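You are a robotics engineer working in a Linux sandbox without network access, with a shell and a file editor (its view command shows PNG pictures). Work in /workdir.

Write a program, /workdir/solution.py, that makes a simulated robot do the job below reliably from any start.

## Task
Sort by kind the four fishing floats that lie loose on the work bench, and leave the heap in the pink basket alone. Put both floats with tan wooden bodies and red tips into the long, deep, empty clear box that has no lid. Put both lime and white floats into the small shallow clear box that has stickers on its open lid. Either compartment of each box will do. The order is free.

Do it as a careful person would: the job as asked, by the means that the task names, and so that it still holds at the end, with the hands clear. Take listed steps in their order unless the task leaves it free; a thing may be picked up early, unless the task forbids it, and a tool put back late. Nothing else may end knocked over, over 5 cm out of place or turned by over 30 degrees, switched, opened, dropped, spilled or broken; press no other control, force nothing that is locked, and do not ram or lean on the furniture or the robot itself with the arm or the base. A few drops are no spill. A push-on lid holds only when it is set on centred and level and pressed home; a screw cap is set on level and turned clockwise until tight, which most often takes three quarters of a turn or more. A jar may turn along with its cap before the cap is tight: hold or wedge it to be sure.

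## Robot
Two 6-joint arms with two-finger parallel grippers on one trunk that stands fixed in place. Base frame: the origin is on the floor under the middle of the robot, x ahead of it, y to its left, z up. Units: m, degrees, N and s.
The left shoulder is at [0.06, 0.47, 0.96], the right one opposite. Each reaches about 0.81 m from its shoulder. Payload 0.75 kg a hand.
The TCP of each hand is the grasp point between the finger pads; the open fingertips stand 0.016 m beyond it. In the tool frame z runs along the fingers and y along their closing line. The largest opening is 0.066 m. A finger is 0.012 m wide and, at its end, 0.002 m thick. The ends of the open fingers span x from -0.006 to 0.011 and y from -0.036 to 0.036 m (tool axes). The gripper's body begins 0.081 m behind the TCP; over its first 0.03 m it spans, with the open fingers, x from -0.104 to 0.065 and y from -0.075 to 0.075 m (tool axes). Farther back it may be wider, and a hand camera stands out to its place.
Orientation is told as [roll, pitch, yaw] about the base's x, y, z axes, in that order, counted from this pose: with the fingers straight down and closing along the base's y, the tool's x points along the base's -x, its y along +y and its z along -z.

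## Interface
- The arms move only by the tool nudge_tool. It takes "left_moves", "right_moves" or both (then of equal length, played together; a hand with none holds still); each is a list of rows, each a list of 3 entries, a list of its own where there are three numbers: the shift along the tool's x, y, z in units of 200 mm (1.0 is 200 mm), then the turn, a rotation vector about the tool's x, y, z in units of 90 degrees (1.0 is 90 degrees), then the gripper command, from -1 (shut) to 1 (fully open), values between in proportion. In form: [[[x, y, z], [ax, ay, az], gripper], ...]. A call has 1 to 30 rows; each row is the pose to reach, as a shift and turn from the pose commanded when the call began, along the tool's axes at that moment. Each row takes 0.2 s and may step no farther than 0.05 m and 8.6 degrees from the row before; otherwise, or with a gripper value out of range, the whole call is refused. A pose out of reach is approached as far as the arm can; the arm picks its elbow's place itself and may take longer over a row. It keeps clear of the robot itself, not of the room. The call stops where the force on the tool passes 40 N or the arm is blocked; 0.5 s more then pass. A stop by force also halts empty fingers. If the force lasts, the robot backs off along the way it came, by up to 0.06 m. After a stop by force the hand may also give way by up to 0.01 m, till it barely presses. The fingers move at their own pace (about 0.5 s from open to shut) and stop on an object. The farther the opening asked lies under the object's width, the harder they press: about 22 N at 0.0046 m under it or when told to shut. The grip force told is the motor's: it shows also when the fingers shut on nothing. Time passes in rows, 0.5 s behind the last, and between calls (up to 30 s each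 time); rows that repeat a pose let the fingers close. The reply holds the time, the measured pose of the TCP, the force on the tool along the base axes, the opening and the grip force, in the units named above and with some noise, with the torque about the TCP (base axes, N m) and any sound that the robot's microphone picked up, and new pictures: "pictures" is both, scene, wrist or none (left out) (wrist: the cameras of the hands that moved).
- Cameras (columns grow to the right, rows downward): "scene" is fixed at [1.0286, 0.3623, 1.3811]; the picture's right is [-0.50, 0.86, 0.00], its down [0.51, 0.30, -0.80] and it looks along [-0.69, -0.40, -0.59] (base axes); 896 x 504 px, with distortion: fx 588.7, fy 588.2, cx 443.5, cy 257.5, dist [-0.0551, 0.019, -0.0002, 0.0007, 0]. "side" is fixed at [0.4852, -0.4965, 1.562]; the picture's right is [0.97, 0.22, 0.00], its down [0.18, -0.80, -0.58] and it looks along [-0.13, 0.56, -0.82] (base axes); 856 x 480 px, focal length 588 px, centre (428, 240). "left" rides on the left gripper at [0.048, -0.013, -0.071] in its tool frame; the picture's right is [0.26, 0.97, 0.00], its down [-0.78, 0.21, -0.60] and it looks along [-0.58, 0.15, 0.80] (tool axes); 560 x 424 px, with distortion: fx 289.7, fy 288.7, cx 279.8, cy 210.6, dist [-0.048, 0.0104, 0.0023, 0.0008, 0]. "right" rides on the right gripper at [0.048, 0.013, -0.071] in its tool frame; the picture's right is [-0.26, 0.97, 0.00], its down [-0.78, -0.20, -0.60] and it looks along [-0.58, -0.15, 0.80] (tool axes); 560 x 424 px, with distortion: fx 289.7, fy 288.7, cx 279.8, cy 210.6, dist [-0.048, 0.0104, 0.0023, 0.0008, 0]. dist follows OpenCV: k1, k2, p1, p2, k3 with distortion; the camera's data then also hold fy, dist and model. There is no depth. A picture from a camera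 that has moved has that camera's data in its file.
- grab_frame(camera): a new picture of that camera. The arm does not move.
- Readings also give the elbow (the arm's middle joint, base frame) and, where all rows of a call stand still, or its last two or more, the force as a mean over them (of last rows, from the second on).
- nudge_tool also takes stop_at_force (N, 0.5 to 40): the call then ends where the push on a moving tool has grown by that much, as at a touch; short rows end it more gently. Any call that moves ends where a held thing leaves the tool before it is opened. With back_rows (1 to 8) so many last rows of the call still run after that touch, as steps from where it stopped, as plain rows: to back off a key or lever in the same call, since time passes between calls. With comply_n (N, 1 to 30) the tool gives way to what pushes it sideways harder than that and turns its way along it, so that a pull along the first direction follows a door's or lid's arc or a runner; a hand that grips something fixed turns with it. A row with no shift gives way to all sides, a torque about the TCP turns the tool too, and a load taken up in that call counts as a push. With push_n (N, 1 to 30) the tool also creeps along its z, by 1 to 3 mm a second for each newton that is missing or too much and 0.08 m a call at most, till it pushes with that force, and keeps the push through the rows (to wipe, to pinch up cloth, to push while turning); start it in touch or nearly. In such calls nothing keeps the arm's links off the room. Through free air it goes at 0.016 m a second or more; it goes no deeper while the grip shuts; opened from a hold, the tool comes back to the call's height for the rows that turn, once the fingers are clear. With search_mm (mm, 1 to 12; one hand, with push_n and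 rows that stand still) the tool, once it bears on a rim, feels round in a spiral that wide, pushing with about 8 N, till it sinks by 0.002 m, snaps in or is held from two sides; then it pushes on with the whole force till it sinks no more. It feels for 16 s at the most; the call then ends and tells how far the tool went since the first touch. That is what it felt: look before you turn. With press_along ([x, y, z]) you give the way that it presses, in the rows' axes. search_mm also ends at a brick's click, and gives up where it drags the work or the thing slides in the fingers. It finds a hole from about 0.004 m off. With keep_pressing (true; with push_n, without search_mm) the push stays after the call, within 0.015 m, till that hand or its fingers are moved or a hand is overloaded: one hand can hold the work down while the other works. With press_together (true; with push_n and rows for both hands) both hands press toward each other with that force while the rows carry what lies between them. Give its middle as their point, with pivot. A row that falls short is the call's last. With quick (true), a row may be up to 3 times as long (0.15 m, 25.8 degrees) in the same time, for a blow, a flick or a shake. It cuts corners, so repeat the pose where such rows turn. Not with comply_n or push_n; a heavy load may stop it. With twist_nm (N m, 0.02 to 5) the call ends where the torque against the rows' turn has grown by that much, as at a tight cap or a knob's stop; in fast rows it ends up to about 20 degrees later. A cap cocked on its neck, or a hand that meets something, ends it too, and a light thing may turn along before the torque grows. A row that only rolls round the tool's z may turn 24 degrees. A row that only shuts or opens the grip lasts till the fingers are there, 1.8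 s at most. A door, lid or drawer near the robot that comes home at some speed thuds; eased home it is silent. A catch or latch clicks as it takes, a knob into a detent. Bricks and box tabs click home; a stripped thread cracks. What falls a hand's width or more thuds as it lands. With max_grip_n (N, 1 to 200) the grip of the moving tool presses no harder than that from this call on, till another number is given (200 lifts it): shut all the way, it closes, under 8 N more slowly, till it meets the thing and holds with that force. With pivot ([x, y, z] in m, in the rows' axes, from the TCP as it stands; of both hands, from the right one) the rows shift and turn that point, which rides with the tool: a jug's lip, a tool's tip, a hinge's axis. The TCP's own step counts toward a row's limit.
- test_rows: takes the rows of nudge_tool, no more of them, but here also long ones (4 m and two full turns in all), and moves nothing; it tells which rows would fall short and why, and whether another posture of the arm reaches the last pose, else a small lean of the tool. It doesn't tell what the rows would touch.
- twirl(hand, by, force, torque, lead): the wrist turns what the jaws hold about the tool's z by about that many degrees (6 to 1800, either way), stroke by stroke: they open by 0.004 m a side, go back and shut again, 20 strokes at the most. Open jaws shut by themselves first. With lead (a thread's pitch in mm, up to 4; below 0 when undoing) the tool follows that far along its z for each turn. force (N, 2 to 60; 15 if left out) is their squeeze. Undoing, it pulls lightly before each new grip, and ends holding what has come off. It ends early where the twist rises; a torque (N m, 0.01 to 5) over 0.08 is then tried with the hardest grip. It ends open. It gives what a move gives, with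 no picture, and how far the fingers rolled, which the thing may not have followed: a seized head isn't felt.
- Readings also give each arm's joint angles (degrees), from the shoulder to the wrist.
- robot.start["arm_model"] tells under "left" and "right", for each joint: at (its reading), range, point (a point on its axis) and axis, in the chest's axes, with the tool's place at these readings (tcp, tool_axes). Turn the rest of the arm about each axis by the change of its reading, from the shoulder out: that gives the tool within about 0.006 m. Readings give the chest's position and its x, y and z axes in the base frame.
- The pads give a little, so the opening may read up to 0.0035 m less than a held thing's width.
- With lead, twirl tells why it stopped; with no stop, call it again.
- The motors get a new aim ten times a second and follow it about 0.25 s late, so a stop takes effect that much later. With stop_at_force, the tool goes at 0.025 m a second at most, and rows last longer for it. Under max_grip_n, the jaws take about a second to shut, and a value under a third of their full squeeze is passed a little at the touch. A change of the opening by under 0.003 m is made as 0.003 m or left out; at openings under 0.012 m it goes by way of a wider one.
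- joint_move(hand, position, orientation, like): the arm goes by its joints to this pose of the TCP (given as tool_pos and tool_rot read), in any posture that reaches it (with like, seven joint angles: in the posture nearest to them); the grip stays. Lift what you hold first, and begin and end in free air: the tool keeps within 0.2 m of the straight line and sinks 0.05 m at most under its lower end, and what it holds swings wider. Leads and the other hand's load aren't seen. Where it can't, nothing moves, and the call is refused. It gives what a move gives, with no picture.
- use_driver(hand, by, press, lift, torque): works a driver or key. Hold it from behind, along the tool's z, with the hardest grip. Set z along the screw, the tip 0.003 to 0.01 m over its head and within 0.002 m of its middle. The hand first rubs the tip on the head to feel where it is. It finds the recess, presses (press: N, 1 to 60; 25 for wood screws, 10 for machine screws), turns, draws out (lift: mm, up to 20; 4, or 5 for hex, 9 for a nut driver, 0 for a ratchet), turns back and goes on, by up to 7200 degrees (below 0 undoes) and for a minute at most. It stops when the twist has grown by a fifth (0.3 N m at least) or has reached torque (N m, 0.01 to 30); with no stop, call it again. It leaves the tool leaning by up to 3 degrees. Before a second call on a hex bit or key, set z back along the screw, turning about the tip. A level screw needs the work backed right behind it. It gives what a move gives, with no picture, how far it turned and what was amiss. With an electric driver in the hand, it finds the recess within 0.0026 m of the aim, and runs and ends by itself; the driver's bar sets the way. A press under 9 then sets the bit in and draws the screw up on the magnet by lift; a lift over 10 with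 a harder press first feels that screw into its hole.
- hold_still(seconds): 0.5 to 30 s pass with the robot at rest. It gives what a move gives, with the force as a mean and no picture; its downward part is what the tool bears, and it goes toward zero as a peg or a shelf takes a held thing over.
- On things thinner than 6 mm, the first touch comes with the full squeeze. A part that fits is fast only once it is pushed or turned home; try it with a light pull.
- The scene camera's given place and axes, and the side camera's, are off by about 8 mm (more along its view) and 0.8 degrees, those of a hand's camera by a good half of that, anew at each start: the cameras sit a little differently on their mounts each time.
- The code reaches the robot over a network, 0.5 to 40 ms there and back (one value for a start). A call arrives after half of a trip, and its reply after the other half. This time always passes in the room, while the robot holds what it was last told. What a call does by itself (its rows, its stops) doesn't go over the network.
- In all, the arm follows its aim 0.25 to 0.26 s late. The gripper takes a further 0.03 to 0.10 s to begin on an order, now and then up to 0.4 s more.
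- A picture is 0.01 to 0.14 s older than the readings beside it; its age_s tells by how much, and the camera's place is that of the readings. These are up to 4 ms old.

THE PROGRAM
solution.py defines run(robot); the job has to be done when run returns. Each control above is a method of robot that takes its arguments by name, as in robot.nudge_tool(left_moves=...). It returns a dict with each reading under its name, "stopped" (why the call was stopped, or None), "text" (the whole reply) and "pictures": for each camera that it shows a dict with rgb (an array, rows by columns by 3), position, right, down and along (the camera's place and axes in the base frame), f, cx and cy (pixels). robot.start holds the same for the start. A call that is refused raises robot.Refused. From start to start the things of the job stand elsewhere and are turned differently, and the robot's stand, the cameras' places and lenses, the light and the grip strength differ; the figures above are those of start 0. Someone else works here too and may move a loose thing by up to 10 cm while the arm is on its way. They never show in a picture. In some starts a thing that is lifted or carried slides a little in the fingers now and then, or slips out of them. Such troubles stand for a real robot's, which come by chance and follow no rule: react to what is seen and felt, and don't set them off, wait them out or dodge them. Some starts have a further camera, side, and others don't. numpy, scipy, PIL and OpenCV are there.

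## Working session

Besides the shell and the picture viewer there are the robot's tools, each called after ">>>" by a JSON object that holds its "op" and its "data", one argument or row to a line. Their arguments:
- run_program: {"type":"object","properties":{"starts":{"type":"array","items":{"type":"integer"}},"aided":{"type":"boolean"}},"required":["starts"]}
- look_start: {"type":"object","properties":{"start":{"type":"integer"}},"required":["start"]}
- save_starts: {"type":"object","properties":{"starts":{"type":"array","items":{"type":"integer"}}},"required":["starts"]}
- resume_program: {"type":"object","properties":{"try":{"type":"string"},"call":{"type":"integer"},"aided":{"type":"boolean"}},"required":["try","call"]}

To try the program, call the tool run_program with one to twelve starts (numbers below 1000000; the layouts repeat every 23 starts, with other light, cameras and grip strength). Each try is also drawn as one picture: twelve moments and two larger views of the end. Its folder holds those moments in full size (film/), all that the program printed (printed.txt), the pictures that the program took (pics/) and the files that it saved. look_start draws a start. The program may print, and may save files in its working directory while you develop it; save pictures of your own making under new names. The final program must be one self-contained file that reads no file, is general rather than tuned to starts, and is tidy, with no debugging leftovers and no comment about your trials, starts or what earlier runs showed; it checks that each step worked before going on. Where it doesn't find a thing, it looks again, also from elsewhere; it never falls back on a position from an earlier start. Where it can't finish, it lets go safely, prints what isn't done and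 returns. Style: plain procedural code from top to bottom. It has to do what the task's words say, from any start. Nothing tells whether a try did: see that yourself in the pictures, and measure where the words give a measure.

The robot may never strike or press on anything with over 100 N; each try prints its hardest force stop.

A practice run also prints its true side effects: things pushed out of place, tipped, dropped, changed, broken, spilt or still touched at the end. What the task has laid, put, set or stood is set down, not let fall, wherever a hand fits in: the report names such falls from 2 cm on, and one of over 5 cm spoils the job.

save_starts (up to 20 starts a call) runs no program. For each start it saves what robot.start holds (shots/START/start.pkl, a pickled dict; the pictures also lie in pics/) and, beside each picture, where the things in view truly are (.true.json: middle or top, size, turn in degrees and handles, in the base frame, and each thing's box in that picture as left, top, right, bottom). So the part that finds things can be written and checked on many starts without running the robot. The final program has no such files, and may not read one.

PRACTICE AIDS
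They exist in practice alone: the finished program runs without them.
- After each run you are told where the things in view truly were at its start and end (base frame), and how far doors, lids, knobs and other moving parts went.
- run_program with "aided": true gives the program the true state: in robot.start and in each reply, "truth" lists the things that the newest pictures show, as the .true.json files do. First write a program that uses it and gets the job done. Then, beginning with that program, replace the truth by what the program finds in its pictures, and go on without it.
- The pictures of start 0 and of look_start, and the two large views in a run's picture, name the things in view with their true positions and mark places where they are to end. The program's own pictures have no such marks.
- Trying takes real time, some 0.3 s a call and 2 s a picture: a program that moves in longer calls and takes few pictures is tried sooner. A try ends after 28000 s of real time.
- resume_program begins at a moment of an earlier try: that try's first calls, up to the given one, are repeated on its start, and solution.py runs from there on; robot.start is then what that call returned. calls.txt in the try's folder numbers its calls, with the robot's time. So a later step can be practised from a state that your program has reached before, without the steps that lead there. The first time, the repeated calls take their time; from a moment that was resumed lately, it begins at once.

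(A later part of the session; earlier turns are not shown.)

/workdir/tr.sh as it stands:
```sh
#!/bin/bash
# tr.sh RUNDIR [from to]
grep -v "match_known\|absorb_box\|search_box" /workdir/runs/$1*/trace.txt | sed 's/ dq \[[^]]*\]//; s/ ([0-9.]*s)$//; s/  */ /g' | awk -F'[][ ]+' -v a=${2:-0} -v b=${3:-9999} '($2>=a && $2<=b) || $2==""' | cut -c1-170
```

>>> {"op": "run_program", "data": {
  "starts": [34,20,37,38,39,43],
  "aided": true
}}

```text
start 34: the program ran to its end; ended at 359 s after 187 calls; force stops 0; side effects: none; picture: runs/014_start34/film.png
truly, at the start (base frame, m): wooden float middle [0.635, 0.233, 0.766], turned 94.0 degrees; deep sorting box middle [0.622, 0.085, 0.791], turned -135.0 degrees; wooden float middle [0.5, 0.162, 0.766], turned -102.0 degrees; large lime float middle [0.441, 0.085, 0.767], turned -147.0 degrees; labelled sorting box middle [0.51, -0.178, 0.775], turned 89.0 degrees; large lime float middle [0.353, -0.011, 0.767], turned -11.0 degrees; labelled sorting box lid middle [0.418, -0.176, 0.785], turned to 179.5 degrees (shut 0.0, open 182.0); white jar lid middle [0.654, -0.046, 0.767], turned -135.0 degrees; scale tare button middle [0.731, -0.116, 0.779], slid to -0.0 (shut 0.0, open 0.002)
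truly, at the end (base frame, m): wooden float middle [0.607, 0.054, 0.769], turned 133.0 degrees; deep sorting box middle [0.622, 0.085, 0.791], turned -135.0 degrees; wooden float middle [0.597, 0.037, 0.769], turned -37.0 degrees; large lime float middle [0.509, -0.202, 0.77], turned 173.0 degrees; labelled sorting box middle [0.51, -0.178, 0.775], turned 89.0 degrees; large lime float middle [0.524, -0.145, 0.77], turned -5.0 degrees; dish cloth middle [0.474, -0.575, 0.801], its own corners [[0.465, -0.41, 0.801], [0.312, -0.578, 0.802], [0.481, -0.733, 0.801], [0.633, -0.565, 0.801]], 100% lying open; labelled sorting box lid middle [0.418, -0.176, 0.785], turned to 179.5 degrees (shut 0.0, open 182.0); test glass middle [0.707, -0.311, 0.822], turned -135.0 degrees
truly, parts that move: labelled sorting box lid turns from 0 (shut) to 182 (open) degrees: 179.5 at the start, 179.5 to 179.5 on the way, 179.5 at the end; scale tare button slides from 0 (shut) to 2 (open) mm: -0 at the start, -0 to -0 on the way, -0 at the end; swivel box lid turns from 0 (shut) to 182 (open) degrees: -0 at the start, -0 to -0 on the way, -0 at the end
[51] a lime float is set down in the shallow box
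[88] a wooden float is set down in the deep box
[124] a wooden float is set down in the deep box
[142] setback: the held thing has left the tool
[177] a lime float is set down in the shallow box
[185] done: both wooden floats lie in the deep box and both lime floats in the shallow box

start 20: the program ran to its end; ended at 416 s after 212 calls; force stops 0; side effects: none; picture: runs/014_start20/film.png
truly, at the start (base frame, m): wooden float middle [0.541, 0.213, 0.766], turned -134.0 degrees; deep sorting box middle [0.622, 0.085, 0.791], turned -135.0 degrees; wooden float middle [0.504, 0.215, 0.766], turned -140.0 degrees; large lime float middle [0.435, 0.064, 0.767], turned 41.0 degrees; labelled sorting box middle [0.5, -0.138, 0.775], turned 10.0 degrees; large lime float middle [0.397, -0.029, 0.767], turned -140.0 degrees; labelled sorting box lid middle [0.483, -0.048, 0.785], turned to 179.5 degrees (shut 0.0, open 182.0); white jar lid middle [0.654, -0.046, 0.767], turned -135.0 degrees
truly, at the end (base frame, m): wooden float middle [0.611, 0.053, 0.769], turned 127.0 degrees; deep sorting box middle [0.622, 0.085, 0.791], turned -135.0 degrees; wooden float middle [0.59, 0.03, 0.769], turned 131.0 degrees; large lime float middle [0.537, -0.129, 0.77], turned 159.0 degrees; labelled sorting box middle [0.5, -0.138, 0.775], turned 11.0 degrees; large lime float middle [0.465, -0.141, 0.77], turned 103.0 degrees; dish cloth middle [0.474, -0.575, 0.801], its own corners [[0.465, -0.41, 0.801], [0.312, -0.578, 0.802], [0.481, -0.733, 0.801], [0.633, -0.565, 0.801]], 100% lying open; labelled sorting box lid middle [0.483, -0.048, 0.785], turned to 180.3 degrees (shut 0.0, open 182.0); test glass middle [0.707, -0.311, 0.822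], turned -135.0 degrees
truly, parts that move: labelled sorting box lid turns from 0 (shut) to 182 (open) degrees: 179.5 at the start, 179.5 to 180.3 on the way, 180.3 at the end; scale tare button slides from 0 (shut) to 2 (open) mm: -0 at the start, -0 to -0 on the way, -0 at the end; swivel box lid turns from 0 (shut) to 182 (open) degrees: -0 at the start, -0 to -0 on the way, -0 at the end
[56] a wooden float is set down in the deep box
[92] a wooden float is set down in the deep box
[112] setback: the held thing has left the tool
[132] setback: the held thing has left the tool
[168] a lime float is set down in the shallow box
[200] a lime float is set down in the shallow box
[208] done: both wooden floats lie in the deep box and both lime floats in the shallow box

start 37: the program ran to its end; ended at 344 s after 184 calls; force stops 0; side effects: none; picture: runs/014_start37/film.png
truly, at the start (base frame, m): wooden float middle [0.645, 0.232, 0.766], turned -29.0 degrees; deep sorting box middle [0.622, 0.085, 0.791], turned -135.0 degrees; wooden float middle [0.479, 0.158, 0.766], turned -107.0 degrees; large lime float middle [0.426, 0.064, 0.767], turned 170.0 degrees; labelled sorting box middle [0.537, -0.167, 0.775], turned 0.0 degrees; large lime float middle [0.341, -0.011, 0.767], turned 91.0 degrees; labelled sorting box lid middle [0.537, -0.075, 0.785], turned to 179.5 degrees (shut 0.0, open 182.0); white jar lid middle [0.654, -0.046, 0.767], turned -135.0 degrees
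truly, at the end (base frame, m): wooden float middle [0.595, 0.046, 0.769], turned -49.0 degrees; deep sorting box middle [0.623, 0.085, 0.791], turned -135.0 degrees; wooden float middle [0.591, 0.032, 0.769], turned 149.0 degrees; large lime float middle [0.571, -0.18, 0.77], turned -138.0 degrees; labelled sorting box middle [0.537, -0.167, 0.775], turned 0.0 degrees; large lime float middle [0.503, -0.168, 0.77], turned -36.0 degrees; dish cloth middle [0.474, -0.575, 0.801], its own corners [[0.465, -0.41, 0.801], [0.312, -0.578, 0.802], [0.481, -0.733, 0.801], [0.633, -0.565, 0.801]], 100% lying open; test glass middle [0.707, -0.311, 0.822], turned -135.0 degrees; labelled sorting box lid middle [0.537, -0.075, 0.783], turned to 182.0 degrees (shut 0.0, open 182.0)
truly, parts that move: labelled sorting box lid turns from 0 (shut) to 182 (open) degrees: 179.5 at the start, 179.5 to 182 on the way, 182 at the end; scale tare button slides from 0 (shut) to 2 (open) mm: -0 at the start, -0 to -0 on the way, -0 at the end; swivel box lid turns from 0 (shut) to 182 (open) degrees: -0 at the start, -0 to -0 on the way, -0 at the end; top right small parts cabinet drawer slides from 0 (shut) to 117 (open) mm: 0 at the start, 0 to 0 on the way, 0 at the end
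[57] a wooden float is set down in the deep box
[89] a lime float is set down in the shallow box
[123] a wooden float is set down in the deep box
[142] setback: the held thing has left the tool
[174] a lime float is set down in the shallow box
[182] done: both wooden floats lie in the deep box and both lime floats in the shallow box

start 38: the program ran to its end; ended at 319 s after 188 calls; force stops 0; side effects: none; picture: runs/014_start38/film.png
truly, at the start (base frame, m): wooden float middle [0.326, 0.218, 0.766], turned -94.0 degrees; deep sorting box middle [0.478, 0.169, 0.791], turned -85.0 degrees; wooden float middle [0.328, 0.071, 0.766], turned 55.0 degrees; large lime float middle [0.304, -0.021, 0.767], turned -115.0 degrees; labelled sorting box middle [0.466, -0.173, 0.775], turned 24.0 degrees; large lime float middle [0.341, -0.201, 0.767], turned 84.0 degrees; labelled sorting box lid middle [0.428, -0.089, 0.785], turned to 179.5 degrees (shut 0.0, open 182.0); red jar lid middle [0.6, 0.13, 0.767], turned -90.0 degrees; white jar lid middle [0.595, 0.03, 0.767], turned -90.0 degrees; mobile phone middle [0.586, 0.344, 0.764], turned -84.0 degrees
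truly, at the end (base frame, m): wooden float middle [0.48, 0.225, 0.769], turned 7.0 degrees; deep sorting box middle [0.478, 0.169, 0.791], turned -85.0 degrees; wooden float middle [0.489, 0.116, 0.769], turned -176.0 degrees; large lime float middle [0.432, -0.174, 0.77], turned -114.0 degrees; labelled sorting box middle [0.466, -0.173, 0.775], turned 25.0 degrees; large lime float middle [0.501, -0.166, 0.77], turned 64.0 degrees; mobile phone middle [0.586, 0.344, 0.764], turned -84.0 degrees; white bottle cap middle [0.64, 0.45, 0.766], turned -90.0 degrees; labelled sorting box lid middle [0.428, -0.089, 0.785], turned to 180.3 degrees (shut 0.0, open 182.0)
truly, parts that move: labelled sorting box lid turns from 0 (shut) to 182 (open) degrees: 179.5 at the start, 179.5 to 180.3 on the way, 180.3 at the end; swivel box lid turns from 0 (shut) to 182 (open) degrees: -0 at the start, -0 to -0 on the way, -0 at the end; scale tare button slides from 0 (shut) to 2 (open) mm: -0 at the start, -0 to -0 on the way, -0 at the end
[57] a wooden float is set down in the deep box
[88] a lime float is set down in the shallow box
[126] a wooden float is set down in the deep box
[145] setback: the held thing has left the tool
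[178] a lime float is set down in the shallow box
[186] done: both wooden floats lie in the deep box and both lime floats in the shallow box

start 39: the program ran to its end; ended at 278 s after 149 calls; force stops 0; side effects: none; picture: runs/014_start39/film.png
truly, at the start (base frame, m): wooden float middle [0.643, 0.247, 0.766], turned 99.0 degrees; deep sorting box middle [0.603, 0.077, 0.791], turned -138.0 degrees; wooden float middle [0.48, 0.163, 0.766], turned -112.0 degrees; large lime float middle [0.37, 0.023, 0.767], turned -101.0 degrees; labelled sorting box middle [0.467, -0.167, 0.775], turned -100.0 degrees; large lime float middle [0.315, -0.04, 0.767], turned -153.0 degrees; labelled sorting box lid middle [0.558, -0.183, 0.785], turned to 179.5 degrees (shut 0.0, open 182.0); white jar lid middle [0.654, -0.046, 0.767], turned -135.0 degrees
truly, at the end (base frame, m): wooden float middle [0.631, 0.093, 0.769], turned -60.0 degrees; deep sorting box middle [0.603, 0.077, 0.791], turned -137.0 degrees; wooden float middle [0.57, 0.027, 0.769], turned -54.0 degrees; large lime float middle [0.462, -0.195, 0.77], turned -61.0 degrees; labelled sorting box middle [0.467, -0.167, 0.775], turned -100.0 degrees; large lime float middle [0.471, -0.137, 0.77], turned 169.0 degrees; dish cloth middle [0.474, -0.575, 0.801], its own corners [[0.465, -0.41, 0.801], [0.312, -0.578, 0.802], [0.481, -0.733, 0.801], [0.633, -0.565, 0.801]], 100% lying open; labelled sorting box lid middle [0.558, -0.183, 0.785], turned to 179.5 degrees (shut 0.0, open 182.0); test glass middle [0.707, -0.311, 0.822], turned -135.0 degrees
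truly, parts that move: labelled sorting box lid turns from 0 (shut) to 182 (open) degrees: 179.5 at the start, 179.5 to 179.5 on the way, 179.5 at the end; scale tare button slides from 0 (shut) to 2 (open) mm: -0 at the start, -0 to -0 on the way, -0 at the end; swivel box lid turns from 0 (shut) to 182 (open) degrees: -0 at the start, -0 to -0 on the way, -0 at the end
[51] a lime float is set down in the shallow box
[86] a wooden float is set down in the deep box
[118] a lime float is set down in the shallow box
[137] setback: the held thing has left the tool
[147] done: both wooden floats lie in the deep box and both lime floats in the shallow box

start 43: the program ran to its end; ended at 362 s after 192 calls; force stops 0; side effects: none; picture: runs/014_start43/film.png
truly, at the start (base frame, m): wooden float middle [0.541, 0.213, 0.766], turned -134.0 degrees; deep sorting box middle [0.622, 0.085, 0.791], turned -135.0 degrees; wooden float middle [0.504, 0.215, 0.766], turned -140.0 degrees; large lime float middle [0.435, 0.064, 0.767], turned 41.0 degrees; labelled sorting box middle [0.5, -0.138, 0.775], turned 11.0 degrees; large lime float middle [0.397, -0.029, 0.767], turned -140.0 degrees; labelled sorting box lid middle [0.483, -0.048, 0.785], turned to 179.5 degrees (shut 0.0, open 182.0); white jar lid middle [0.654, -0.046, 0.767], turned -135.0 degrees
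truly, at the end (base frame, m): wooden float middle [0.603, 0.039, 0.769], turned 133.0 degrees; deep sorting box middle [0.623, 0.085, 0.791], turned -135.0 degrees; wooden float middle [0.586, 0.028, 0.769], turned 114.0 degrees; large lime float middle [0.468, -0.15, 0.77], turned -22.0 degrees; labelled sorting box middle [0.5, -0.138, 0.775], turned 11.0 degrees; large lime float middle [0.53, -0.13, 0.77], turned 156.0 degrees; dish cloth middle [0.474, -0.575, 0.801], its own corners [[0.465, -0.41, 0.801], [0.312, -0.577, 0.802], [0.481, -0.733, 0.801], [0.634, -0.565, 0.801]], 100% lying open; labelled sorting box lid middle [0.483, -0.048, 0.784], turned to 181.0 degrees (shut 0.0, open 182.0)
truly, parts that move: labelled sorting box lid turns from 0 (shut) to 182 (open) degrees: 179.5 at the start, 179.5 to 181 on the way, 181 at the end; scale tare button slides from 0 (shut) to 2 (open) mm: -0 at the start, -0 to -0 on the way, -0 at the end; swivel box lid turns from 0 (shut) to 182 (open) degrees: -0 at the start, -0 to -0 on the way, -0 at the end
[62] a wooden float is set down in the deep box
[98] a wooden float is set down in the deep box
[130] a lime float is set down in the shallow box
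[149] setback: the held thing has left the tool
[182] a lime float is set down in the shallow box
[190] done: both wooden floats lie in the deep box and both lime floats in the shallow box
```

```bash
cd /workdir && export OMP_NUM_THREADS=1; python ev.py 014; grep -h FUMBLE runs/014*/trace.txt; ./tr.sh 014_start37 142 160; grep -h "NEW" runs/014*/trace.txt | awk -F'[][ ]+' '$2>6'; grep -h "^\[.*\] cpu" runs/014*/trace.txt
```

```text
014_start20 falls 52:7 88:9 110:50 164:5 196:5 | 110 STOP the held thing has left the tool; 130 STOP the held thing has left the tool
014_start34 falls 47:8 82:14 118:13 140:32 173:10 | 140 STOP the held thing has left the tool
014_start37 falls 53:7 85:4 119:15 140:3 170:7 | 140 STOP the held thing has left the tool
014_start38 falls 53:3 84:5 174:5 | 143 STOP the held thing has left the tool
014_start39 falls 47:6 82:11 114:8 135:27 | 135 STOP the held thing has left the tool
014_start43 falls 58:11 94:12 126:10 | 147 STOP the held thing has left the tool
[109 208.0] FUMBLE right 15 24 [-41.2 162.7  51.2]
[129 252.2] FUMBLE right 14 24 [-23.2  90.4  59. ]
[139 267.9] FUMBLE right 15 24 [149.6  36.9  68.9]
[139 257.3] FUMBLE right 19 24 [-29.4  85.1  79.1]
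[142 240.2] FUMBLE right 15 24 [-61.7  81.1  66.1]
[134 243.5] FUMBLE left 15 23 [-320.3   74.4   64.6]
[146 269.9] FUMBLE right 15 24 [-23.6  89.6  64.4]
[142 266.0] PRINT setback: the held thing has left the tool
[143 267.7] drive right n5 at [497. -98. 869.] err [-0.4 -0.5 -1.2] F [-0.8, -0.6, -10.0] w 0.0000
[144 269.2] set_fingers right 0.066 -> 0.0660 0.1N z 871.5
[145 273.8] drive right n19 at [ 311. -400. 1000.] err [ 1.4 0.3 -0.5] F [12.6, 4.6, 2.0] w 0.0660
[146 273.8] see_floats scene wooden [596.1 36.3 769.4] 309 L0.87 S0.6 | lime [ 497.1 -175.7 769.4] 320 L0.91 S0.8 | lime [490.2 -96.7 792.4] 209 L0.87 S0.7 | wooden [593.
[146 273.8] plan_transfer right g 0.3 [ 0. -1. -6. 29.] r 2.2 shallow [ 8. 0. 10. 35. -8. 8.] fall 8
[147 283.0] drive right n16 at [ 441. -123. 928.] err [ 0.2 -0.8 0.5] F [-16.5, -15.2, -2.5] w 0.0660
[148 283.0] see_floats right lime [491.6 -97. 792.4] 208 L0.97 S0.9 | lime [ 498.9 -174.5 769.4] 323 L0.94 S1.0 | wooden [593.3 22.8 769.4] 147 L0.81 S0.2 | wooden [597.5
[148 283.0] plan_grasp right g 0.4 [ 0. -1. -6. 29.]
[149 287.2] drive right n9 at [494. -97. 842.] err [ 0.3 -1.1 0.9] F [3.3, 3.4, 5.8] w 0.0299
[150 287.2] see_floats right lime [491.5 -97.7 792.4] 208 L0.98 S1.0
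[150 287.2] plan_grasp right g 0.5 [ 0. -0. -6. 29.]
[151 289.8] drive right n5 at [494. -96. 819.] err [0.1 0.1 1.2] F [3.4, 3.3, 6.2] w 0.0299
[152 290.8] drive right n1 at [494. -96. 815.] err [0.1 0.1 1.1] F [2.8, 3.8, 6.4] w 0.0299
[153 291.7] drive right n1 at [494. -96. 813.] err [0.2 0.2 1.6] F [3.8, 3.9, 5.6] w 0.0299
[154 292.6] drive right n1 at [494. -96. 811.] err [0.3 0.2 1.9] F [3.3, 4.2, 6.1] w 0.0299
[155 293.5] drive right n1 at [494. -96. 808.] err [0.2 0. 0.7] F [3.1, 3.8, 5.4] w 0.0299
[156 294.4] drive right n1 at [494. -96. 806.] err [-0.1 0.1 0. ] F [3.4, 3.7, 5.0] w 0.0299
[156 294.4] lower short 0.0
[157 296.7] TRUTH large lime float [0.489, -0.091, 0.792] -152.0 5
[157 296.7] set_fingers right 0.000 -> 0.0117 12.9N z 803.6
[158 298.3] TRUTH large lime float [0.489, -0.09, 0.82] -152.0 5
[158 298.3] drive right n4 at [494. -96. 832.] err [-0.3 -0.2 -1.1] F [0.0, 0.5, -8.1] w 0.0117
[159 298.3] see_held_float (array([ 4. , 0. , 10.2]), array([ 0.99, 0. , -0.11])) -> (array([ 4.2, 0. , 10.7]), array([ 0.98, 0.04, -0.18]), np.float64(0.83))
[159 298.3] plan_release r 2.2 shallow [10. 0. 10. 35. -8. 8.] fall 8
[159 298.3] carry_height 0.825
[160 301.7] TRUTH large lime float [0.57, -0.176, 0.813] -141.0 2
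[160 301.7] drive right n12 at [ 570. -183. 826.] err [ 0.1 -0.6 0.7] F [-20.5, -10.9, 2.7] w 0.0120
[ 20  44.0] absorb_box shallow NEW [ 465.7 -169.   -99.2] play [-0.   0.   0.3 -0.1 -0.3  0. ] (0.0s)
[208 416.4] cpu 70
[185 358.7] cpu 77
[182 343.9] cpu 66
[186 318.9] cpu 52
[147 278.3] cpu 50
[190 361.9] cpu 62
```

```bash
cd /workdir && cat build.sh && wc -l src/*.py
```

```text
#!/bin/bash
# ./build.sh [debug [hidden,cameras] | final]
cd /workdir; cat src/p[0-9].py > sol.py
if [ "$1" = debug ]; then cat sol.py <(sed "s/@HIDE@/$2/" src/debug.py) > solution.py; elif [ "$1" = final ]; then cp sol.py solution.py; fi
  109 src/debug.py
  328 src/p1.py
  560 src/p2.py
  165 src/p3.py
  222 src/p4.py
  349 src/p5.py
 1733 total
```

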